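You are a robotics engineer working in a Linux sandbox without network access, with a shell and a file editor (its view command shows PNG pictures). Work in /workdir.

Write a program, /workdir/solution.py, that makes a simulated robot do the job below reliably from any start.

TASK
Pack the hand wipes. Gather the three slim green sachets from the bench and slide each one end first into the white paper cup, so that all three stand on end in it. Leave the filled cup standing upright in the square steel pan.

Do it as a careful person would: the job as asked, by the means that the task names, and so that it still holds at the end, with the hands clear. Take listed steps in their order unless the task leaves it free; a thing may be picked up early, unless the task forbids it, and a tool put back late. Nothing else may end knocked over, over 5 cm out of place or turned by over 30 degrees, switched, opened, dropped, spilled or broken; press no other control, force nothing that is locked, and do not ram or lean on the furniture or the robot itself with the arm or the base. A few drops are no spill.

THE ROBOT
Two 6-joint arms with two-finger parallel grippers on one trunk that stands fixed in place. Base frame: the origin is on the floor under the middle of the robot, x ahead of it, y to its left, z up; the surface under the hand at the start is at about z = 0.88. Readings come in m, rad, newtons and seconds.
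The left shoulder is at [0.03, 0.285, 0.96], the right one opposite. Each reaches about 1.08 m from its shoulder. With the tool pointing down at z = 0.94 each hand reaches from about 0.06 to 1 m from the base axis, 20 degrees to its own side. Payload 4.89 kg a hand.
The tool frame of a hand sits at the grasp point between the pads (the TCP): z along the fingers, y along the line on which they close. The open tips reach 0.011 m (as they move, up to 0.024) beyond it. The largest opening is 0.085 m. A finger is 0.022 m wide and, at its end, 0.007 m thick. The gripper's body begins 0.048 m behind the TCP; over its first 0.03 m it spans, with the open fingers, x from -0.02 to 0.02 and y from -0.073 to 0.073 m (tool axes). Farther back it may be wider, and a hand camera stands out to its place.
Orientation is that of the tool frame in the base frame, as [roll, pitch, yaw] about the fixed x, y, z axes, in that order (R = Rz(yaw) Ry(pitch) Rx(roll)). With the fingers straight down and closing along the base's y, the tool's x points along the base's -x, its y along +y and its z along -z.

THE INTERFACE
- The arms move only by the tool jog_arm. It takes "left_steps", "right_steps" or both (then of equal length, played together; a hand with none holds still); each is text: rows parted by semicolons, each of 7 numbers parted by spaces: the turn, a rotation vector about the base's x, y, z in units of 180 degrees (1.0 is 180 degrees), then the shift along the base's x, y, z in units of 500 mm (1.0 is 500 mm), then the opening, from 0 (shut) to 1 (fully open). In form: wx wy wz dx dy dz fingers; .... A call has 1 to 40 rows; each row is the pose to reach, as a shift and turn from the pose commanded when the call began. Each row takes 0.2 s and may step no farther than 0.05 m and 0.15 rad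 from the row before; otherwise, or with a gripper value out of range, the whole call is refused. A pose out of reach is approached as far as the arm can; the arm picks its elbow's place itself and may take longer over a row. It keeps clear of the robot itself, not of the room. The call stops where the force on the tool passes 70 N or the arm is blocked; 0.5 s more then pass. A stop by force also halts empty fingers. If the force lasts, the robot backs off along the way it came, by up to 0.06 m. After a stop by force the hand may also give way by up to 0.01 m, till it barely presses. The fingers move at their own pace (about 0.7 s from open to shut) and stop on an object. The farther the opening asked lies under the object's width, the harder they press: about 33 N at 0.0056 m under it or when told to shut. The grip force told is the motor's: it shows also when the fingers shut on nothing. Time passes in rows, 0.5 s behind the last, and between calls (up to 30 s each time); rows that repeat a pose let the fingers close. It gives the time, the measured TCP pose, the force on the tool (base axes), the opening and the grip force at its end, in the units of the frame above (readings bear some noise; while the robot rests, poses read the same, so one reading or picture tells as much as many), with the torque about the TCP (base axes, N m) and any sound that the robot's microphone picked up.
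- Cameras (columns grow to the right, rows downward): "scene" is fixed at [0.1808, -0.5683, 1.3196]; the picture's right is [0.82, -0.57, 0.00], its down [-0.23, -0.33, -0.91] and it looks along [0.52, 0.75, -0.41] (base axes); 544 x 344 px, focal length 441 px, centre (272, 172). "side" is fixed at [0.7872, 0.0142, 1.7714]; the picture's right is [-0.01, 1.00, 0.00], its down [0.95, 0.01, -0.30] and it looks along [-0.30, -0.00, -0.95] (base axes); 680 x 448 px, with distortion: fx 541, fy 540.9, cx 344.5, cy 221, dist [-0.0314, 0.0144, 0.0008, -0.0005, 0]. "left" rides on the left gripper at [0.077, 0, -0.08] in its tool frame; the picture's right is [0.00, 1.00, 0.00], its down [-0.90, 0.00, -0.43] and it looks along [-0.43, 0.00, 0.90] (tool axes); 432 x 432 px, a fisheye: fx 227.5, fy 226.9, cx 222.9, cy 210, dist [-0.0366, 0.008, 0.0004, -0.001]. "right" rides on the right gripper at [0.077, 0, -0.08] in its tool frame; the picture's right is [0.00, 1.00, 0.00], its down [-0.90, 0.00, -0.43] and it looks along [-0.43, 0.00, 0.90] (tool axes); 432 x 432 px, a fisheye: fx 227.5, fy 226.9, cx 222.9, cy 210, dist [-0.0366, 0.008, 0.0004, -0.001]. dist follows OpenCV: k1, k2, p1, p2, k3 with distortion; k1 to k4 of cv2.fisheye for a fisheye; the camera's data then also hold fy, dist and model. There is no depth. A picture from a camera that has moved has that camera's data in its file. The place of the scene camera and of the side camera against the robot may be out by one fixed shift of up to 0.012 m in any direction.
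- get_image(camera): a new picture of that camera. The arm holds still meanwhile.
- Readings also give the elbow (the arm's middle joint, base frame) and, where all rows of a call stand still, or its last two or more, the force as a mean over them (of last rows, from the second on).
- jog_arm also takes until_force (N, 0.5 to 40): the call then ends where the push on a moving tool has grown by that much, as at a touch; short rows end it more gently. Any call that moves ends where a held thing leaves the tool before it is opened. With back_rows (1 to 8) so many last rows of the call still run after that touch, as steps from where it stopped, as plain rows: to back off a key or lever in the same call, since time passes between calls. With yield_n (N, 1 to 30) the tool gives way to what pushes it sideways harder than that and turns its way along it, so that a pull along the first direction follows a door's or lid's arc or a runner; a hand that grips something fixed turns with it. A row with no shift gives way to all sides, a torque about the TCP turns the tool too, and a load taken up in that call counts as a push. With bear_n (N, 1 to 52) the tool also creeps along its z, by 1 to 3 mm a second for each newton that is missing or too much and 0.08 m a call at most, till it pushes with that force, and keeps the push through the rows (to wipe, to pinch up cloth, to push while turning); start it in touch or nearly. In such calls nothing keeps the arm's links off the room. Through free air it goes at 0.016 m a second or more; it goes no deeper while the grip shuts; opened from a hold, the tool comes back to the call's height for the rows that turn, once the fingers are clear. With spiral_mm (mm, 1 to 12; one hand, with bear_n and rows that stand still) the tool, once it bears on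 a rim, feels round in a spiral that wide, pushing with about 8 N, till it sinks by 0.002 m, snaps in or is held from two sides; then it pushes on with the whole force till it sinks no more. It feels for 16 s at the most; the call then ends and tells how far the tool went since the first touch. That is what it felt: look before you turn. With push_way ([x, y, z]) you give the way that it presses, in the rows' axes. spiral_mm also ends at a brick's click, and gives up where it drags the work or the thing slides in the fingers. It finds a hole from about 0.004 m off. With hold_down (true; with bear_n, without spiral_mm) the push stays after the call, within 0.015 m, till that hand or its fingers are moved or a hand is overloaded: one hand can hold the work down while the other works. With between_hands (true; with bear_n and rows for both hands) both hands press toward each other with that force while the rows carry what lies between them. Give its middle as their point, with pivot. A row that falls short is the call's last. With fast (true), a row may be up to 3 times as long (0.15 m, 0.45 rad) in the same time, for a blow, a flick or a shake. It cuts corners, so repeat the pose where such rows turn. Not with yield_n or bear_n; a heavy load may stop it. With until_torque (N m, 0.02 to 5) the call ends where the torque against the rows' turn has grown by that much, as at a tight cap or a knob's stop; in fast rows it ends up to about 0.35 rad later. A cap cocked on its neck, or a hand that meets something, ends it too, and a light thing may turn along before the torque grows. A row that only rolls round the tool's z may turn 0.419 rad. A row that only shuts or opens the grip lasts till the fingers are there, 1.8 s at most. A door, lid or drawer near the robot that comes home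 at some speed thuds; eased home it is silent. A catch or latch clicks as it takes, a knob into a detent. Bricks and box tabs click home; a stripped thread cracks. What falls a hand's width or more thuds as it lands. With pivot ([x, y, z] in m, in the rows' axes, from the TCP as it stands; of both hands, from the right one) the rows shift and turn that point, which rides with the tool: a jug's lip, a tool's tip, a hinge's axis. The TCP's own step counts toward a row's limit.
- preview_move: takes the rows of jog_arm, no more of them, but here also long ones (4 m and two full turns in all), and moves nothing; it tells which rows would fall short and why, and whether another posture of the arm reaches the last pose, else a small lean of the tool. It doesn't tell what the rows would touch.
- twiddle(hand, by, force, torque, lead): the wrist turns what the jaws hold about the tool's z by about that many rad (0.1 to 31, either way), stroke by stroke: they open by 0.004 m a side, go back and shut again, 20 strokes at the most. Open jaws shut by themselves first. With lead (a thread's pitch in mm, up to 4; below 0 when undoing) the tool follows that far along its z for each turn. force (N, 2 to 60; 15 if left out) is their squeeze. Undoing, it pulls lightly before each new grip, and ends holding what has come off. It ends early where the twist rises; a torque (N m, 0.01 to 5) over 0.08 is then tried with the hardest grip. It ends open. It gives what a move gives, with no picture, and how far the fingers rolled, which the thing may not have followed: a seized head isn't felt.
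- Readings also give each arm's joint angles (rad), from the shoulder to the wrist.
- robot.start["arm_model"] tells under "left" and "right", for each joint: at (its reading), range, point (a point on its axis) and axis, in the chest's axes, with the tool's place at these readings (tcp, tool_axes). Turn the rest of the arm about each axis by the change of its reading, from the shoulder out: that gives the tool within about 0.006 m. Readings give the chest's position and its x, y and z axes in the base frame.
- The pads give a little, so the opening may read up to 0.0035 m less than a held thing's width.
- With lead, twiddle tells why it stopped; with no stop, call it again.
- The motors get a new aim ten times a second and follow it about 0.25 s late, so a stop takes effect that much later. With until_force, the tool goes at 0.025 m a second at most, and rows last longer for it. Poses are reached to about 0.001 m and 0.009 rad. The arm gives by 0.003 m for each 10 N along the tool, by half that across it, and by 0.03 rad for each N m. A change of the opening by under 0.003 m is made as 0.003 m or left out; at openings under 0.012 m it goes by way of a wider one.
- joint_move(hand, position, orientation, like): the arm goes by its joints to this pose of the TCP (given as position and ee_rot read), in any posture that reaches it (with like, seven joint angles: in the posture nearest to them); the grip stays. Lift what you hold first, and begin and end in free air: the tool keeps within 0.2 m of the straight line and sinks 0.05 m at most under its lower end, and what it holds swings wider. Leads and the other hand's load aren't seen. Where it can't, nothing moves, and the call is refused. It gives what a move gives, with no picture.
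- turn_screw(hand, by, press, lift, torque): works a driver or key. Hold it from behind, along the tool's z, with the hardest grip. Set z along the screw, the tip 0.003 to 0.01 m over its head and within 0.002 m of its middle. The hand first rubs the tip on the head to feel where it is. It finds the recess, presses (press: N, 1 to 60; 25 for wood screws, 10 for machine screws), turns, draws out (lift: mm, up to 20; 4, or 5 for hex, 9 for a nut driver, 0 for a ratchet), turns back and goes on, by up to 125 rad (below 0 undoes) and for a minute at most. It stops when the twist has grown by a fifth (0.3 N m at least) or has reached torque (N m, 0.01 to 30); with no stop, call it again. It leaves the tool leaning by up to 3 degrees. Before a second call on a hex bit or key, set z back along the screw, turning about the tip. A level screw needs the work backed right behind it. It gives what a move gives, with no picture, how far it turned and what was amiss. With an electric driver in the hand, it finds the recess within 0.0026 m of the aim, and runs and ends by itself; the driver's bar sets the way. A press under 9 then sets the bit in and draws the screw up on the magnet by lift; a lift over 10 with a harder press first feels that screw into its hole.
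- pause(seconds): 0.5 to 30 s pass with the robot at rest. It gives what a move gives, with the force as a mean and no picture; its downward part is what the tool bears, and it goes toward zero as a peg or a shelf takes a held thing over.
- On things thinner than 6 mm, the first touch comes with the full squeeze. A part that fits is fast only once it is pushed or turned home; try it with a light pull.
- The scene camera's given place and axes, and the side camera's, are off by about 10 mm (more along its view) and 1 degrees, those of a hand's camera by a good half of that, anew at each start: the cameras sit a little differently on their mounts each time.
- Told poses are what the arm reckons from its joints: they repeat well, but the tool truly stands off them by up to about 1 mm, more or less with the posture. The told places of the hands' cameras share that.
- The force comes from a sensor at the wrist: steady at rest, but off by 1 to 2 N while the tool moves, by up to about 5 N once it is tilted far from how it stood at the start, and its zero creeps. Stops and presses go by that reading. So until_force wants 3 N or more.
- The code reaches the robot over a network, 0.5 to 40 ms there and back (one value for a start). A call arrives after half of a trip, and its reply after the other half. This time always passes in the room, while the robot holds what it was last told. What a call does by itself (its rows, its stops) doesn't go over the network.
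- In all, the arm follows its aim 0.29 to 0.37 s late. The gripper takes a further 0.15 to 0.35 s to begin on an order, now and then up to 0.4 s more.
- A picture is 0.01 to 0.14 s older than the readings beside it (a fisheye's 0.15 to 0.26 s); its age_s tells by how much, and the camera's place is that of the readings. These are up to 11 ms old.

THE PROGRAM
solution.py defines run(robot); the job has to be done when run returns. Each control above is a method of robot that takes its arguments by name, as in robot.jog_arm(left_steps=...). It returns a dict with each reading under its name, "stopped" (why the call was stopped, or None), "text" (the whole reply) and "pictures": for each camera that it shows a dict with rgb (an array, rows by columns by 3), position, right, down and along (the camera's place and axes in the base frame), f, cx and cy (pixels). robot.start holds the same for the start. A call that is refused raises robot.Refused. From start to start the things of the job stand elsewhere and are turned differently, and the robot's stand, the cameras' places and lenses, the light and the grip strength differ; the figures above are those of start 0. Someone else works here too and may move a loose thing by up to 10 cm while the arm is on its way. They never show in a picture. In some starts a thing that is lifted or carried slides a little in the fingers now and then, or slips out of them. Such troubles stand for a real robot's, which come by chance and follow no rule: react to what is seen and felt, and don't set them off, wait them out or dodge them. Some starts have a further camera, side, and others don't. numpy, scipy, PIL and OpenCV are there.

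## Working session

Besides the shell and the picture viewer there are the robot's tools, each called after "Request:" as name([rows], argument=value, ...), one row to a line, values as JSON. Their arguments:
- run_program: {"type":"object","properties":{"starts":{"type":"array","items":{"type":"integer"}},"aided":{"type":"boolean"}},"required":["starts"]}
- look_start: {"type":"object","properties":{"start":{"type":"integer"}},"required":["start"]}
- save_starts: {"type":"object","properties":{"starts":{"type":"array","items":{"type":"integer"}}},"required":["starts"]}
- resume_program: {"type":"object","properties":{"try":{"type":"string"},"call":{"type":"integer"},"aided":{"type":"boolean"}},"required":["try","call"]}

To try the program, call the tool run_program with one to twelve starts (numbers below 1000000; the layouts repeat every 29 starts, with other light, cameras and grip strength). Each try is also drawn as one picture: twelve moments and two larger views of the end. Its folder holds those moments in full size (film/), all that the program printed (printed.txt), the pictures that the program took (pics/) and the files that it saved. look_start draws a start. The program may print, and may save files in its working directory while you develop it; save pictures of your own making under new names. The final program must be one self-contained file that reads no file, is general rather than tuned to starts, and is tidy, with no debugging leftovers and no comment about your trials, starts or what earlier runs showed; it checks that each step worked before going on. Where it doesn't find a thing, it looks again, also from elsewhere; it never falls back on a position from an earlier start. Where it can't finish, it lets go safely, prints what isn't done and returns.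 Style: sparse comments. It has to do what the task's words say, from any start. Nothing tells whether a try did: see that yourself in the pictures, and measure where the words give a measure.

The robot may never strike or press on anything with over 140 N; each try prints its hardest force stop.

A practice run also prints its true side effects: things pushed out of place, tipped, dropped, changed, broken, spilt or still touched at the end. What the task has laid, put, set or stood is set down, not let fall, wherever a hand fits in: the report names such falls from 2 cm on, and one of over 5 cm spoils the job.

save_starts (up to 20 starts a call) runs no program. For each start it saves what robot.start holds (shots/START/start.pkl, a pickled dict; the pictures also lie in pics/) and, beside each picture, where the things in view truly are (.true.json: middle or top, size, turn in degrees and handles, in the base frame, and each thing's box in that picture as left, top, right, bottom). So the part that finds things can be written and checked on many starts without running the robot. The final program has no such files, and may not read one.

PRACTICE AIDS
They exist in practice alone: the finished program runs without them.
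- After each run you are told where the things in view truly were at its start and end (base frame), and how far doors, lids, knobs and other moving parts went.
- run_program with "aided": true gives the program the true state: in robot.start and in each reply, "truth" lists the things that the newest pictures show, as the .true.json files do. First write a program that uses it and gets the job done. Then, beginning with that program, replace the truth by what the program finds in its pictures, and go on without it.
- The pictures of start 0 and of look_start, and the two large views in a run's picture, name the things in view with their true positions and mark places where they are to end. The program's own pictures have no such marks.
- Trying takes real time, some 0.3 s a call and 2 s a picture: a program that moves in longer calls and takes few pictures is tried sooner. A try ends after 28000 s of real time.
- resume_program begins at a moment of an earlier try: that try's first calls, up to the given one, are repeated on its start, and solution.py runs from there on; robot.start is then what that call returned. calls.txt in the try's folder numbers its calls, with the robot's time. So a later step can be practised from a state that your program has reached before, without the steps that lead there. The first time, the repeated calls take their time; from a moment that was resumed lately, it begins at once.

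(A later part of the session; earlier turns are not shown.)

```bash
cd /workdir && ls && ls runs | tail -20 && cat p_job.py
```

```text
__pycache__
base.py
build.sh
data.py
exp1.py
final.py
mont.py
mounts.pkl
p_arm.py
p_head.py
p_job.py
p_plan.py
p_see.py
p_see2.py
pics
runs
shots
showrec.py
solution.py
start0
summ.py
t1.py
t10.py
t11.py
t12.py
t13.py
t2.py
t3.py
t4.py
t5.py
t6.py
t7.py
t8.py
t9.py
t_kin.py
v
x_aided.py
x_dev.py
008_start118
008_start119
009_start120
009_start121
009_start122
009_start123
009_start124
009_start125
009_start126
009_start127
009_start128
009_start147
010_start121
010_start124
010_start125
010_start128
010_start129
010_start130
010_start131
010_start132


# ---------------------------------------------------------------- the job

# Camera places (ahead of and outward from the sachets, height), each with the tool's azimuth, tilt and camera side.
VIEWS = [((-0.02, 0.40, 1.27), 0, 10, False), ((-0.10, 0.12, 1.22), 0, 20, False),
         ((-0.04, -0.03, 1.16), -30, 15, False), ((-0.05, -0.02, 1.20), -50, 15, True),
         ((0.15, 0.12, 1.30), -40, 30, True), ((0.15, 0.32, 1.28), -20, 25, True)]
RIM_FOUND, RIM_SURE = 0.35, 0.5


class Job:
    def __init__(self, robot):
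        self.link = Link(robot)
        self.arms = [Arm(self.link, name) for name in ("left", "right")]
        self.arm = None
        self.sachets, self.cup, self.pan = [], None, None
        self.middle = (self.arms[0].p + self.arms[1].p) / 2 + heading(0) * 0.1
        self.shots, self.clutter = [], np.zeros((0, 3))
        self.packed, self.lost, self.lean, self.taken_at, self.blocked = 0, 0, None, None, []
        self.stowed = False

    def use(self, arm):
        """Work with this arm, the other one out of the way."""
        for other in self.arms:
            if other is not arm and other.goal_p[1] * other.side < 0.5:
                other.rise(1.16)
                other.go([0.40, 0.52 * other.side, 1.2], aim(0, 0, False))
        self.arm = arm

    # ------------------------------------------------------------ finding things

    def survey(self, arm, middle):
        self.use(arm)
        arm.rise(1.18)
        shots = []
        for (ahead, out, z), azimuth, tilt, camera_up in VIEWS:
            camera = np.array([middle[0] + ahead, middle[1] + out * arm.side, z])
            shots += arm.look_from(camera, rad(azimuth) * arm.side, rad(tilt), camera_up)
        return shots

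    def calibrate(self):
        """Find the sachets and, from them, how each hand's camera sits on its mount."""
        rough = find_sachets([arm.look(self.link.robot.start) for arm in self.arms], AREA)
        if rough:
            self.middle = at_height(np.median(rough, axis=0), 0)
        for arm in reversed(self.arms):
            for shift in (0, 0.15, -0.15, 0.3, -0.3):
                shots = self.survey(arm, self.middle + heading(np.pi / 2) * shift)
                arm.mount[:] = 0
                for _ in range(2):
                    rough = find_sachets(shots, AREA)[:3]
                    shares = fit_sachets(shots, rough, calibrate=True)[1] if rough else [0]
                if np.median(shares) > 0.55:
                    break
        return shots

    def read_bench(self, shots, missing):
        """Take the places of the missing things from pictures. Gives those that are still missing."""
        missing = set(missing)
        for name, find, least in (("cup", find_cup, RIM_FOUND), ("pan", find_pan, RIM_SURE)):
            if name in missing:
                last = getattr(self, name)
                place, score = find(shots, AREA if last is None else box_round(last, 0.15))
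                if score > least:
                    setattr(self, name, place)
                    missing.remove(name)
        if "cup" not in missing:
            for shot in shots:
                shot.hide(cup_hull(self.cup, BENCH_Z)[::9])
        rough = find_sachets(shots, AREA)
        for place, share in zip(*fit_sachets(shots, rough)) if rough else ():
            if share > 0.4 and all(np.linalg.norm(place[:2] - other[:2]) > 0.02 for other in self.sachets):
                self.sachets.append(place)
        if len(self.sachets) >= 3 - self.packed - self.lost:
            missing.discard("sachets")
        self.note(shots)
        return missing

    def take_stock(self, shots):
        """Bring the places of things up to date, from more and more viewpoints until all are seen."""
        self.sachets, missing = [], {"cup", "pan", "sachets"}
        if shots:
            missing = self.read_bench(shots, missing)
        for ahead, arm in product((0, 0.15), self.arms):
            if missing:
                missing = self.read_bench(self.survey(arm, self.middle + heading(0) * ahead), missing)
        if missing & {"cup", "pan"}:
            raise Stuck(f"no {' or '.join(sorted(missing - {'sachets'}))} is seen standing on the bench")
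        self.lost = max(0, 3 - self.packed - len(self.sachets))

    def note(self, shots):
        """Keep the left hand's pictures, and the clutter round the cup that they show."""
        self.shots += shots if self.arm is self.arms[0] else []
        if self.cup is not None and self.pan is not None:
            points = find_clutter(self.shots, box_round(self.cup, 0.16))
            self.clutter = points[(np.linalg.norm(points[:, :2] - self.cup[:2], axis=1) > CUP_R + 0.008)
                                  & (np.linalg.norm(points[:, :2] - self.pan[:2], axis=1) > PAN_HALF.max() + 0.02)]

    def sight_cup(self, shot, search=False):
        """Check the cup's place in a picture. Gives how far it has moved."""
        place, score = fit_rim([shot], cup_rim(BENCH_Z + CUP_H), self.cup)
        if search and score < RIM_SURE:
            place, score = max((place, score), find_cup([shot], box_round(self.cup, 0.13)), key=lambda f: f[1])
        if score < RIM_FOUND:
            raise Setback("the cup isn't where it was")
        shift, self.cup = np.linalg.norm(place[:2] - self.cup[:2]), place
        self.note([shot])
        return shift

    # ------------------------------------------------------------ planning

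    def plan_insert(self, arm, hold):
        room = Room([pan_hull(self.pan)], self.clutter)
        azimuths = rad(np.arange(-90, 91, 10)) if self.lean is None else self.lean + rad(np.arange(-32, 33, 8))
        options = []
        for azimuth in azimuths:
            p, R, _ = insert_pose(self.cup, azimuth, hold, self.packed)
            cost = (room.cost(arm, line(p, R, UP * 0.11, 4), SACHET_W) + 0.3 * abs(azimuth)
                    + 0.5 * max(0, abs(arm.posture(p, R)[1]) - 2.75))
            options.append((cost + (0 if self.lean is None else 15 * (azimuth - self.lean) ** 2), azimuth))
        return min(options)

    def plan_pick(self):
        options = []
        for arm, tilt in product(self.arms, rad([43, 38, 32])):
            insertion = self.plan_insert(arm, (tilt, OVERHANG, 0))[0] + 4 * (rad(43) - tilt) + 0.6 * (arm.side < 0)
            for sachet in self.sachets:
                others = [sachet_hull(other) for other in self.sachets if other is not sachet]
                room = Room([pan_hull(self.pan), cup_hull(self.cup, BENCH_Z)] + others, self.clutter)
                for azimuth, back in product(sachet[2] + np.array([0, np.pi]), (0, 0.05)):
                    p, R = pick_pose(sachet, azimuth, tilt)
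                    way = UP * 0.11 - heading(azimuth) * back
                    cost = insertion + room.cost(arm, line(p, R, way), PICK_OPENING) + 4 * back + self.shunned(p, R)
                    options.append((cost, arm, np.array([*sachet[:2], azimuth]), tilt, way))
        return cheapest(options, "a sachet")

    def plan_stow(self):
        room, options = Room([pan_hull(self.pan)], self.clutter), []
        for arm, tilt in product(self.arms, rad([20, 30, 40, 50])):
            ends = []
            for azimuth in rad(np.arange(-80, 81, 10)):
                p, R = cup_pose(self.pan, BENCH_Z + PAN_FLOOR, azimuth, tilt)
                ends.append((0.3 * room.cost(arm, line(p, R, UP * 0.12, 2), MAX_OPENING), azimuth, arm.posture(p, R)[1]))
            for azimuth in rad(np.arange(-80, 81, 10)):
                p, R = cup_pose(self.cup, BENCH_Z, azimuth, tilt)
                cost = (room.cost(arm, line(p, R, UP * 0.125, 4), MAX_OPENING) + abs(tilt - rad(30))
                        + 0.6 * (arm.side < 0) + 0.3 * abs(azimuth) + self.shunned(p, R))
                roll = arm.posture(p, R)[1]
                options += [(cost + more + 0.3 * abs(end - azimuth), arm, azimuth, end, tilt)
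                            for more, end, end_roll in ends if abs(end_roll - roll) < 1.5]
        return cheapest(options, "the cup")

    def shunned(self, p, R):
        """A cost for poses like those at which a grasp failed."""
        return sum(3.0 for q, S in self.blocked
                   if np.linalg.norm(p - q) < 0.02 and np.linalg.norm(turn_between(R, S)) < 0.4)

    # ------------------------------------------------------------ the steps

    def pick(self):
        """Pinch one end of a sachet by its edges and lift it."""
        arm, planned, tilt, way = self.plan_pick()
        self.use(arm)
        p, R = pick_pose(planned, planned[2], tilt)
        arm.rise(TRAVEL_Z)
        arm.go(at_height(p + way, TRAVEL_Z), R, PICK_OPENING)
        arm.go(p + way, rest=2)
        (sachet,), (share,) = fit_sachets([arm.look()], [planned])
        if share < 0.7 or np.linalg.norm(sachet[:2] - planned[:2]) > 0.012:
            raise Setback("the sachet isn't where it was")
        p, R = pick_pose(sachet, sachet[2], tilt)
        self.blocked.append((p, R))
        arm.go(p + way, R)
        if arm.feel(p + way / 4, force=5) > 0.005:
            raise Setback("something is in the way to the sachet")
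        (again,), (share,) = fit_sachets([arm.look()], [sachet])
        if share < 0.6 or np.linalg.norm(again[:2] - sachet[:2]) > 0.005:
            self.blocked.pop()
            raise Setback("the sachet isn't where it was")
        if arm.feel(p + UP * 0.006) > 0.004:
            raise Setback("something is in the way to the sachet")
        if arm.feel(p - UP * 0.007, force=3, stride=0.002) < 0.001:
            arm.move(p)
        arm.grip(PINCH_OPENING)
        self.taken_at = p, R, way, PICK_OPENING
        self.check_grip(SACHET_W, 0.003, "the sachet")
        self.blocked.pop()
        arm.go(p + way / 4, stride=0.015)
        arm.go(p + way)
        self.check_grip(SACHET_W, 0.003, "the sachet")
        self.sachets = [other for other in self.sachets if np.linalg.norm(other[:2] - planned[:2]) > 1e-6]
        return np.array([tilt, OVERHANG, 0])

    def check_grip(self, width, leeway, thing):
        if abs(self.arm.width - width) > leeway:
            raise Setback(f"{thing} isn't in the fingers")

    def watch_sachet(self, hold):
        """A picture with the held sachet masked, and how that sits in the fingers now."""
        self.check_grip(SACHET_W, 0.003, "the sachet")
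        shot = self.arm.look()
        hold, green = fit_hold(shot, hold)
        if green < 0.5:
            raise Setback("the sachet doesn't sit right in the fingers")
        shot.hide(held_corners(shot, hold))
        return shot, hold

    def insert(self, hold):
        """Slide the held sachet end first into the cup and let it go."""
        arm = self.arm
        arm.rise(1.06)
        for _ in range(3):
            cost, azimuth = self.plan_insert(arm, hold)
            if cost > COST_LIMIT:
                raise Setback("this hand can't reach into the cup")
            p, R, gap = insert_pose(self.cup, azimuth, hold, self.packed)
            arm.go(p + UP * (CUP_H - CUP_FLOOR - gap + 0.02) - heading(azimuth) * 0.085, R, rest=2)
            shot, hold = self.watch_sachet(hold)
            if self.sight_cup(shot, search=True) < 0.015:
                break
        p, R, gap = insert_pose(self.cup, azimuth, hold, self.packed)
        lift = UP * (CUP_H - CUP_FLOOR - gap + 0.02)
        arm.go(p + lift, R, rest=2)
        shot = arm.look()
        shot.hide(held_corners(shot, hold))
        self.sight_cup(shot)
        p, R, _ = insert_pose(self.cup, azimuth, hold, self.packed)
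        arm.go(p + lift, R)
        short = arm.feel(p)
        self.check_grip(SACHET_W, 0.003, "the sachet")
        if short > 0.006:
            raise Setback("the sachet doesn't slide into the cup")
        arm.grip(RELEASE_OPENING)
        # Narrow the fingers again before they rise, or they may carry the cup along by its mouth.
        arm.go(arm.goal_p + UP * 0.005)
        arm.grip(PINCH_OPENING - 0.004)
        if arm.width > PINCH_OPENING:
            raise Setback("the sachet doesn't sink into the cup")
        self.taken_at = None
        arm.go(p + UP * 0.05, stride=0.015)
        arm.go(p + UP * 0.06 - heading(azimuth) * 0.02, opening=MAX_OPENING, rest=4)
        shot = arm.look()
        self.packed, self.lean = self.packed + 1, azimuth
        self.sight_cup(shot)
        if green_inside(shot, self.cup, BENCH_Z + CUP_H) < 0.03:
            self.packed = 0
            raise Setback("no sachet is seen in the cup")

    def grasp_cup(self):
        arm, azimuth, end, tilt = self.plan_stow()
        self.use(arm)
        arm.rise(TRAVEL_Z)
        for height in (0.11, 0.045):
            p, R = cup_pose(self.cup, BENCH_Z, azimuth, tilt)
            arm.go(p + UP * height, R, MAX_OPENING, rest=2)
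            self.sight_cup(arm.look())
        p, R = cup_pose(self.cup, BENCH_Z, azimuth, tilt)
        self.blocked.append((p, R))
        arm.go(p + UP * 0.045)
        if arm.feel(p) > 0.005:
            raise Setback("something is in the way to the cup")
        arm.grip(CUP_OPENING)
        self.taken_at = p, R, UP * 0.125, MAX_OPENING
        self.check_grip(0.074, 0.005, "the cup")
        self.blocked.pop()
        arm.go(p + UP * 0.125, stride=0.02)
        return end, tilt

    def look_past_cup(self, p):
        """A picture with the held cup masked; `p` is where the tool is, less the cup's place."""
        self.check_grip(0.074, 0.005, "the cup")
        shot = self.arm.look()
        foot = shot.p - p
        shot.hide(cup_hull(foot, foot[2])[::9])
        return shot

    def set_cup_down(self, azimuth, tilt):
        """Carry the held cup over the pan, lower it onto the floor and let it go."""
        arm, floor = self.arm, BENCH_Z + PAN_FLOOR
        grasp, R = cup_pose((0, 0), 0, azimuth, tilt)
        for short in (0.1, 0.16):
            arm.go(at_height(self.pan, floor + 0.121) + grasp - heading(azimuth) * short, R, stride=0.025, rest=2)
            shot = self.look_past_cup(grasp)
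            place, score = find_pan([shot], box_round(self.pan, 0.13))
            if score > RIM_SURE:
                break
        else:
            raise Setback("the pan isn't where it was")
        self.pan, p = place, at_height(place, floor) + grasp
        if min(arm.posture(q, R)[0] for q in (p, p + UP * 0.121)) < 0:
            raise Setback("this hand can't reach the pan")
        arm.go(p + UP * 0.121, stride=0.025)
        if arm.feel(p + UP * 0.02, force=3) < 0.004:
            arm.feel(p - UP * 0.01, force=3, stride=0.003)
        if not -0.008 < arm.p[2] - p[2] < 0.025:
            raise Setback("the cup doesn't come to stand on the pan's floor")
        if fit_rim([self.look_past_cup(grasp)], pan_rim(), self.pan, turning=True)[1] < 0.3:
            raise Setback("the pan isn't round the cup")
        arm.grip(MAX_OPENING)
        self.taken_at = None
        arm.go(p + UP * 0.1, stride=0.02, rest=2)
        shot = arm.look()
        place, score = fit_rim([shot], cup_rim(floor + CUP_H), self.pan, 0.012)
        self.stowed = score > RIM_FOUND and green_inside(shot, place, floor + CUP_H) > 0.03
        arm.go(p + UP * 0.17 - heading(azimuth) * 0.08)

    def let_go(self):
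        """Put what is held back where it was taken, and lift the hand clear."""
        arm = self.arm
        if self.taken_at and arm.width > arm.opening + 0.001:
            p, R, way, opening = self.taken_at
            if np.linalg.norm(at_height(arm.p - p, 0)) > 0.01:
                arm.rise(TRAVEL_Z + 0.01)
                arm.move(at_height(p + way, TRAVEL_Z + 0.01), R, stride=0.025)
                arm.move(p + way, stride=0.02)
            if arm.feel(p - UP * 0.002, force=3) > 0.025:
                raise Stuck("what the hand holds can't be put back")
            arm.grip(opening)
            arm.move(p + way, stride=0.02)
        self.taken_at = None
        arm.rise(TRAVEL_Z)

    def work(self):
        shots = self.calibrate()
        for _ in range(10):
            try:
                self.take_stock(shots)
                if not self.sachets:
                    self.set_cup_down(*self.grasp_cup())
                    return
                while self.sachets:
                    self.insert(self.pick())
            except Setback as setback:
                print(f"Looking again: {setback}.")
                self.let_go()
            shots = []
        raise Stuck("too many setbacks")


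def cheapest(options, thing):
    cost, *choice = min(options, key=lambda option: option[0], default=(np.inf,))
    if cost > COST_LIMIT:
        raise Setback(f"there is no room to take {thing}")
    return choice


def run(robot):
    job = Job(robot)
    try:
        job.work()
    except (Setback, Stuck, robot.Refused) as trouble:
        print(f"Stopped: {trouble}.")
        with suppress(Stuck, robot.Refused):
            job.let_go()
    if job.packed < 3:
        print(f"Not done: only {job.packed} of the 3 sachets were put in the cup.")
    if not job.stowed:
        print("Not done: the filled cup wasn't seen standing in the pan.")
```

```bash
cd /workdir && cat p_head.py p_arm.py p_plan.py x_dev.py
```

```text
"""Stand three wipe sachets in the paper cup, then stand the cup in the steel pan."""
from contextlib import suppress
from itertools import product

import cv2
import numpy as np
from scipy import ndimage
from scipy.optimize import least_squares
from scipy.spatial import cKDTree
from scipy.spatial.transform import Rotation

BENCH_Z = 0.88
SACHET_L, SACHET_W, SACHET_T = 0.098, 0.041, 0.004
CUP_H, CUP_R, CUP_LIP, CUP_BORE, CUP_FOOT_R, CUP_FLOOR = 0.108, 0.040, 0.003, 0.033, 0.028, 0.006
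PAN_H, PAN_HALF, PAN_LIP, PAN_CORNER, PAN_FLOOR = 0.100, np.array([0.088, 0.081]), 0.0105, 0.027, 0.004
MAX_OPENING, PAD_HALF, CAMERA_AT = 0.085, 0.011, np.array([0.077, 0.0, -0.08])
PICK_OPENING, PINCH_OPENING, RELEASE_OPENING, CUP_OPENING = 0.052, 0.036, 0.044, 0.068
OVERHANG, TRAVEL_Z, COST_LIMIT = 0.007, 1.10, 20
AREA = (0.40, 1.15, -0.55, 0.65)
UP = np.array([0.0, 0.0, 1.0])
rad = np.radians


class Setback(Exception):
    """A step didn't work, or a thing isn't where it was."""


class Stuck(Exception):
    """The job can't be carried on."""


def unit(v):
    return v / np.linalg.norm(v, axis=-1, keepdims=True)


def turn(rotvec):
    return Rotation.from_rotvec(rotvec).as_matrix()


def turn_between(a, b):
    return Rotation.from_matrix(b @ a.T).as_rotvec()


def heading(azimuth):
    return np.array([np.cos(azimuth), np.sin(azimuth), 0.0])


def at_height(p, z):
    return np.array([p[0], p[1], z])


def wrap(angle, period=2 * np.pi):
    return (angle + period / 2) % period - period / 2


# ---------------------------------------------------------------- arms

def aim(azimuth, tilt, camera_up):
    """Tool axes for fingers leaning toward an azimuth, closing level, the camera over or under them."""
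    z = heading(azimuth) * np.sin(tilt) - UP * np.cos(tilt)
    x = (heading(azimuth) * np.cos(tilt) + UP * np.sin(tilt)) * (1 if camera_up else -1)
    return np.column_stack([x, np.cross(z, x), z])


def tip_reach(opening):
    return np.interp(opening, [0.0, 0.02, 0.041, 0.05, 0.06, 0.085],
                     [0.0244, 0.0241, 0.0227, 0.0215, 0.0192, 0.0113])


def hand_balls(opening):
    """Balls (x, y, z, radius) that fill the gripper and its camera; the first four are the fingers."""
    half, tip = opening / 2, tip_reach(opening)
    side = [(half + 0.003, tip - 0.010, 0.011), (half + 0.005, tip - 0.028, 0.012),
            (half + 0.010, tip - 0.045, 0.015), (half + 0.018, tip - 0.061, 0.015),
            (half / 2 + 0.037, -0.064, 0.015), (0.053, -0.085, 0.016), (half / 2 + 0.012, -0.062, 0.02),
            (0.022, -0.09, 0.028)]
    balls = [(0, s * y, z, r) for y, z, r in side for s in (1, -1)]
    balls += [(0, 0, z, 0.042) for z in (-0.115, -0.145, -0.175, -0.205)]
    balls += [(0.083, 0, -0.092, 0.025), (0.052, 0, -0.112, 0.02)]
    return np.array(balls)


class Link:
    """The robot together with its newest readings."""

    def __init__(self, robot):
        self.robot, self.now = robot, robot.start

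    def call(self, name, **args):
        reply = getattr(self.robot, name)(**args)
        self.now = {**self.now, **reply}
        return reply


class Arm:
    ROLL_LIMIT = 2.96

    def __init__(self, link, name):
        self.link, self.name = link, name
        self.side = 1 if name == "left" else -1
        self.opening = min(self.width, MAX_OPENING)
        self.goal_p, self.goal_R = self.p, self.R
        self.mount = np.zeros(6)
        model = link.now["arm_model"][name]
        point, axis = np.array(model["point"]), np.array(model["axis"])
        tcp, tool_z = np.array(model["tcp"]), np.array(model["tool_axes"])[2]
        across = axis[1]

        def flat(v):
            return np.linalg.norm(v - across * (v @ across))

        self.hand_length = (tcp - point[5]) @ tool_z
        wrist = tcp - self.hand_length * tool_z
        self.base = np.array(link.now["chest position"]) + at_height(point[0], point[1][2])
        self.offset = (wrist - point[0]) @ across
        self.upper, self.fore = flat(point[3] - point[1]), flat(point[4] - point[3])
        self.wrist_length = flat(wrist - point[4])

    def reading(self, key):
        return self.link.now[f"{self.name}_{key}"]

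    @property
    def p(self):
        return np.array(self.reading("position"))

    @property
    def R(self):
        return Rotation.from_euler("xyz", self.reading("ee_rot")).as_matrix()

    @property
    def width(self):
        return self.reading("gripper_width")

    def wrist_axes(self, p, tool_z):
        wrist = p - self.hand_length * tool_z
        d = wrist - self.base
        plane = np.arctan2(d[1], d[0]) - np.arcsin(np.clip(self.offset / np.hypot(d[0], d[1]), -1, 1))
        across = heading(plane + np.pi / 2)
        return wrist, across, unit(np.cross(tool_z, across))

    def posture(self, p, R):
        """Spare reach (below 0 if the pose can't be taken), wrist roll, and balls that fill wrist and forearm."""
        wrist, across, out = self.wrist_axes(p, R[:, 2])
        roll = np.arctan2(np.cross(-out, R[:, 0]) @ R[:, 2], -out @ R[:, 0])
        knuckle = wrist - self.wrist_length * out
        fore_end = knuckle - self.offset * across
        d = fore_end - self.base
        span = np.linalg.norm(d)
        spare = min(self.upper + self.fore - 0.006 - span, span - 0.2)
        forward = np.cross(across, UP)
        if abs(roll) > self.ROLL_LIMIT or abs(R[:, 2] @ across) > 0.85 or out @ forward < 0.2:
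            spare = min(spare, -0.01)
        along = np.clip((span ** 2 + self.upper ** 2 - self.fore ** 2) / (2 * span), -self.upper, self.upper)
        elbow = self.base + d / span * along + np.cross(d / span, across) * np.sqrt(self.upper ** 2 - along ** 2)
        beyond = -0.2 * self.offset * across
        centres = [wrist, wrist - 0.025 * R[:, 2], knuckle, knuckle - 0.025 * out, (knuckle + fore_end) / 2,
                   fore_end + beyond] + [fore_end + (elbow - fore_end) * f for f in (0.15, 0.3, 0.45)]
        return spare, roll, np.column_stack([centres, np.full(len(centres), 0.052)])

    def balls(self, p, R, opening):
        spare, _, links = self.posture(p, R)
        hand = hand_balls(opening)
        return spare, np.vstack([np.column_stack([hand[:, :3] @ R.T + p, hand[:, 3]]), links])

    def between(self, p0, R0, p1, R1, fractions):
        """Poses on the straight way; a large turn goes the way round that the wrist's range allows."""
        roll0, roll1 = self.posture(p0, R0)[1], self.posture(p1, R1)[1]
        halfway = self.posture((p0 + p1) / 2, turn(turn_between(R0, R1) / 2) @ R0)[1]
        direct = abs(roll1 - roll0) < 2 and abs(halfway - (roll0 + roll1) / 2) < 0.7
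        poses = []
        for f in fractions:
            p = p0 + (p1 - p0) * f
            if direct:
                R = turn(turn_between(R0, R1) * f) @ R0
            else:
                z = unit(R0[:, 2] * (1 - f) + R1[:, 2] * f)
                x = turn(z * (roll0 + (roll1 - roll0) * f)) @ -self.wrist_axes(p, z)[2]
                R = np.column_stack([x, np.cross(z, x), z])
            poses.append((p, R))
        return poses

    def move(self, p=None, R=None, opening=None, stride=0.04, rest=0, **guard):
        """Go straight to a pose, easing in and out. True if nothing stopped the move."""
        p0, R0 = self.goal_p, self.goal_R
        p = p0 if p is None else np.asarray(p, float)
        R = R0 if R is None else R
        if opening is not None:
            self.opening = opening
        probe = self.between(p0, R0, p, R, np.linspace(0, 1, 13))
        angle = 12 * max(np.linalg.norm(turn_between(a[1], b[1])) for a, b in zip(probe, probe[1:]))
        length = max(np.linalg.norm(p - p0) / stride, angle / min(0.125, 4 * stride))
        count = int(np.ceil(length)) + (2 if length > 1 and not guard else 0) or 1
        pace = np.ones(count)
        if count > 3 and not guard:
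            pace[[0, -1]], pace[[1, -2]] = 0.3, 0.7
        poses = self.between(p0, R0, p, R, np.cumsum(pace) / pace.sum()) + [(p, R)] * rest
        for i in range(0, len(poses), 40):
            if not self.play(poses[i:i + 40], **guard):
                return False
        return True

    def play(self, poses, **guard):
        p0, R0 = self.goal_p, self.goal_R
        rows = [[*turn_between(R0, R) / np.pi, *(p - p0) / 0.5, self.opening / MAX_OPENING] for p, R in poses]
        text = "; ".join(" ".join(f"{v:.6f}" for v in row) for row in rows)
        reply = self.link.call("jog_arm", **{f"{self.name}_steps": text}, **guard)
        self.goal_p, self.goal_R = poses[-1]
        missed = (np.linalg.norm(self.p - self.goal_p) > 0.005
                  or np.linalg.norm(turn_between(self.R, self.goal_R)) > 0.03)
        if reply["stopped"] or missed:
            self.goal_p = self.p
            if np.linalg.norm(turn_between(R0, self.goal_R)) > 1e-6 or np.linalg.norm(turn_between(R0, self.R)) > 0.03:
                self.goal_R = self.R
            return False
        return True

    def go(self, *args, **how):
        if not self.move(*args, **how):
            raise Setback(f"the {self.name} arm was stopped: {self.link.now['stopped'] or 'it fell short'}")

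    def rise(self, z):
        """Lift the tool to a height, drawing it back where it would leave the arm's reach."""
        if self.goal_p[2] < z - 0.002:
            inward = unit(at_height(self.base - self.goal_p, 0))
            targets = [at_height(self.goal_p, z) + inward * back for back in np.arange(0, 0.15, 0.01)]
            self.move(next((p for p in targets if self.posture(p, self.goal_R)[0] > 0), targets[0]), stride=0.025)

    def feel(self, p, R=None, force=4, stride=0.005):
        """Go slowly toward a pose until something is touched. Gives the way that was left."""
        self.move(p, R, stride=stride, until_force=force)
        return np.linalg.norm(self.p - p)

    def grip(self, opening):
        self.move(opening=opening, rest=3)

    def look(self, reply=None):
        reply = reply or self.link.call("get_image", camera=self.name)
        return Shot(reply["pictures"][self.name], self.mount, self.p, self.R, self.width)

    def look_from(self, camera, azimuth, tilt, camera_up):
        """Take a picture from a place, turned as near to an azimuth as the arm allows."""
        for extra in rad([0, -15, 15, -30, 30, -45, 45]):
            R = aim(azimuth + extra, tilt, camera_up)
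            p = camera - R @ CAMERA_AT
            if self.posture(p, R)[0] > 0:
                self.rise(min(p[2], TRAVEL_Z))
                self.go(p, R, MAX_OPENING, rest=2)
                return [self.look()]
        return []

# ---------------------------------------------------------------- shapes and plans

def ring(centre, radius, z, count):
    a = np.arange(count) * 2 * np.pi / count
    return np.column_stack([centre[0] + radius * np.cos(a), centre[1] + radius * np.sin(a), np.full(count, z)])


def pan_outline(pan, inset, z, spacing=0.006):
    """Points round the pan (x, y, yaw), so far inside its outer edge."""
    corner = max(PAN_CORNER - inset, 0.008)
    half = PAN_HALF - inset - corner
    points = []
    for k, (sx, sy) in enumerate([(1, 1), (-1, 1), (-1, -1), (1, -1)]):
        a = k * np.pi / 2 + np.linspace(0, np.pi / 2, 7)
        points += list(half * (sx, sy) + corner * np.column_stack([np.cos(a), np.sin(a)]))
    points = np.array(points + points[:1])
    run = np.r_[0, np.cumsum(np.linalg.norm(np.diff(points, axis=0), axis=1))]
    s = np.linspace(0, run[-1], int(0.6 / spacing), endpoint=False)
    flat = np.column_stack([np.interp(s, run, points[:, 0]), np.interp(s, run, points[:, 1]), np.full(len(s), z)])
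    return flat @ turn(UP * pan[2]).T + at_height(pan, 0)


def cup_hull(cup, foot_z):
    return np.vstack([ring(cup, CUP_FOOT_R + (CUP_R - CUP_FOOT_R) * f, foot_z + CUP_H * f, 28)
                      for f in np.linspace(0, 1, 10)])


def pan_hull(pan):
    walls = [pan_outline(pan, 0.025 - 0.014 * f, BENCH_Z + PAN_H * f, 0.01) for f in np.linspace(0, 1, 9)]
    return np.vstack(walls + [pan_outline(pan, 0, BENCH_Z + PAN_H)])


def sachet_hull(sachet):
    return face_outline()[0] @ sachet_axes(sachet[2]).T + at_height(sachet, BENCH_Z)


def finger_edges(opening):
    """Points on the outer edges of both fingers, in the tool frame."""
    back = np.linspace(0, 0.04, 21)
    out = opening / 2 + np.interp(back, [0, 0.016, 0.04], [0.007, 0.008, 0.014])
    return np.vstack([np.column_stack([np.full(len(back), x), s * out, tip_reach(opening) - back])
                      for x in (-PAD_HALF, 0, PAD_HALF) for s in (1, -1)])


def hold_frame(hold):
    """Origin and axes, in the tool frame, of a sachet held as (pitch, overhang, sink).

    The origin is the middle of the held end's under edge; the axes run along, across and out of its face.
    """
    pitch, overhang, sink = hold[:3]
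    along = np.array([-np.cos(pitch), 0.0, np.sin(pitch)])
    face = np.array([-np.sin(pitch), 0.0, -np.cos(pitch)])
    corner = np.array([PAD_HALF, 0.0, tip_reach(SACHET_W)])
    return corner - along * overhang - face * sink, np.column_stack([along, np.cross(face, along), face])


def pick_pose(sachet, azimuth, tilt):
    """Tool pose that has the fingertips' low corners on the bench beside one end of a lying sachet."""
    R = aim(azimuth, tilt, False)
    corner = at_height(sachet, BENCH_Z) - heading(azimuth) * (SACHET_L / 2 - OVERHANG)
    return corner - R @ np.array([PAD_HALF, 0.0, tip_reach(SACHET_W)]), R


def insert_pose(cup, azimuth, hold, packed):
    """Tool pose with the held sachet as deep in the cup as the fingers fit, and the gap left under it.

    Each sachet leans away from the hand, onto the earlier ones, so the near side stays free for the next.
    """
    far, lean = heading(azimuth), rad(4.5 + 2.25 * packed)
    along, face = -far * np.sin(lean) - UP * np.cos(lean), -far * np.cos(lean) + UP * np.sin(lean)
    origin, axes = hold_frame(hold)
    R = np.column_stack([along, np.cross(face, along), face]) @ axes.T
    foot = at_height(cup, BENCH_Z + CUP_FLOOR) + far * (0.007 - 0.0045 * packed)
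    p = foot - along * SACHET_L - R @ origin
    fingers = finger_edges(RELEASE_OPENING) @ R.T + p
    wide = np.linalg.norm(fingers[:, :2] - cup[:2], axis=1) > CUP_BORE - 0.0015
    gap = max(0.004, BENCH_Z + CUP_H + 0.001 - fingers[wide, 2].min())
    return p + UP * gap, R, gap


def cup_pose(cup, foot_z, azimuth, tilt):
    """Tool pose with the cup's rim high on the pads."""
    R = aim(azimuth, tilt, True)
    return at_height(cup, foot_z + CUP_H) - R @ np.array([0.004, 0.0, -0.008]), R


class Room:
    """What an arm has to keep clear of: the bench, known things, and less certain clutter points."""

    def __init__(self, things, clutter):
        self.things, self.clutter = cKDTree(np.vstack(things)), cKDTree(clutter)

    def cost(self, arm, poses, opening):
        spare, gap, crowd = np.inf, np.inf, 0
        for p, R in poses:
            reach, balls = arm.balls(p, R, opening)
            if reach < 0:
                return np.inf
            near = self.things.query(balls[:, :3], distance_upper_bound=0.1)[0] - balls[:, 3]
            bench = balls[6:, 2] - balls[6:, 3] - BENCH_Z
            spare, gap = min(spare, reach), min(gap, near.min(), 3 * bench.min())
            crowd = max(crowd, self.clutter.query_ball_point(balls[:, :3], balls[:, 3] + 0.008, return_length=True).sum())
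        return (max(0.0, 0.025 - gap) * 100 + max(0.0, 0.006 - gap) * 1000 + max(0.0, 0.025 - spare) * 60
                + 0.4 * np.sqrt(crowd))


def line(p, R, way, count=6):
    return [(p + way * f, R) for f in np.linspace(0, 1, count)]


# ---- dev logging
import pickle as _pk, sys as _sys, traceback as _tb
np.set_printoptions(legacy='1.25',precision=4,suppress=True,linewidth=200)
_LOG=open('log.txt','w');_REC=[];_J=[]
def _log(*a): _LOG.write('%6.1f '%(_J[0].link.now['t'] if _J else 0)+' '.join(map(str,a))+'\n');_LOG.flush()
_print=print
def print(*a): _log('PRINT',*a);_print(*a)
def _wrap(owner,name,fmt):
    f=owner[name] if isinstance(owner,dict) else getattr(owner,name)
    def g(*a,**k):
        r=f(*a,**k)
        try: _log(name,fmt(r,*a,**k))
        except Exception as e: _log(name,'fmt',e)
        return r
    if isinstance(owner,dict): owner[name]=g
    else: setattr(owner,name,g)
_G=globals()
_wrap(_G,'fit_sachets',lambda r,sh,*a,**k:(np.array(r[0]).round(4).tolist(),r[1].round(2),len(sh),sh[0].mount if k else ''))
_wrap(_G,'fit_rim',lambda r,sh,rim,*a,**k:('pan' if len(rim[0])!=72 else 'cup',r[0],round(float(r[1]),2),len(sh)))
_wrap(_G,'fit_hold',lambda r,*a:(round(np.degrees(r[0][0]),1),r[0][1:],round(r[1],2)))
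_wrap(_G,'green_inside',lambda r,*a:round(r,3))
_wrap(_G,'cheapest',lambda r,o,t:(t,round(min(x[0] for x in o),2),r[0].name,r[1:]))
_wrap(Arm,'feel',lambda r,a,*b,**k:(round(r,4),a.reading('ft_force'),(a.link.now['stopped'] or '')[:70]))
_wrap(Arm,'grip',lambda r,a,o:(o,a.width,a.reading('finger_force')))
_look=Arm.look
def _lk(a,reply=None):
    s=_look(a,reply);tag=_sys._getframe(1).f_code.co_name
    if tag=='look_from': tag=_sys._getframe(2).f_code.co_name
    _REC.append(dict(tag=tag,arm=a.name,pictures={a.name:s.picture},mount=a.mount.copy(),truth=a.link.now.get('truth'),r={k:v for k,v in a.link.now.items() if k not in('pictures','truth','arm_model','text')}))
    _log('look',len(_REC)-1,tag,a.name);return s
Arm.look=_lk
_init=Job.__init__
def _in(j,r): _init(j,r);_J.append(j)
Job.__init__=_in
_run=run
def run(robot):
    try: _run(robot)
    except Exception: print(_tb.format_exc())
    finally: _pk.dump(_REC,open('rec.pkl','wb'))
```

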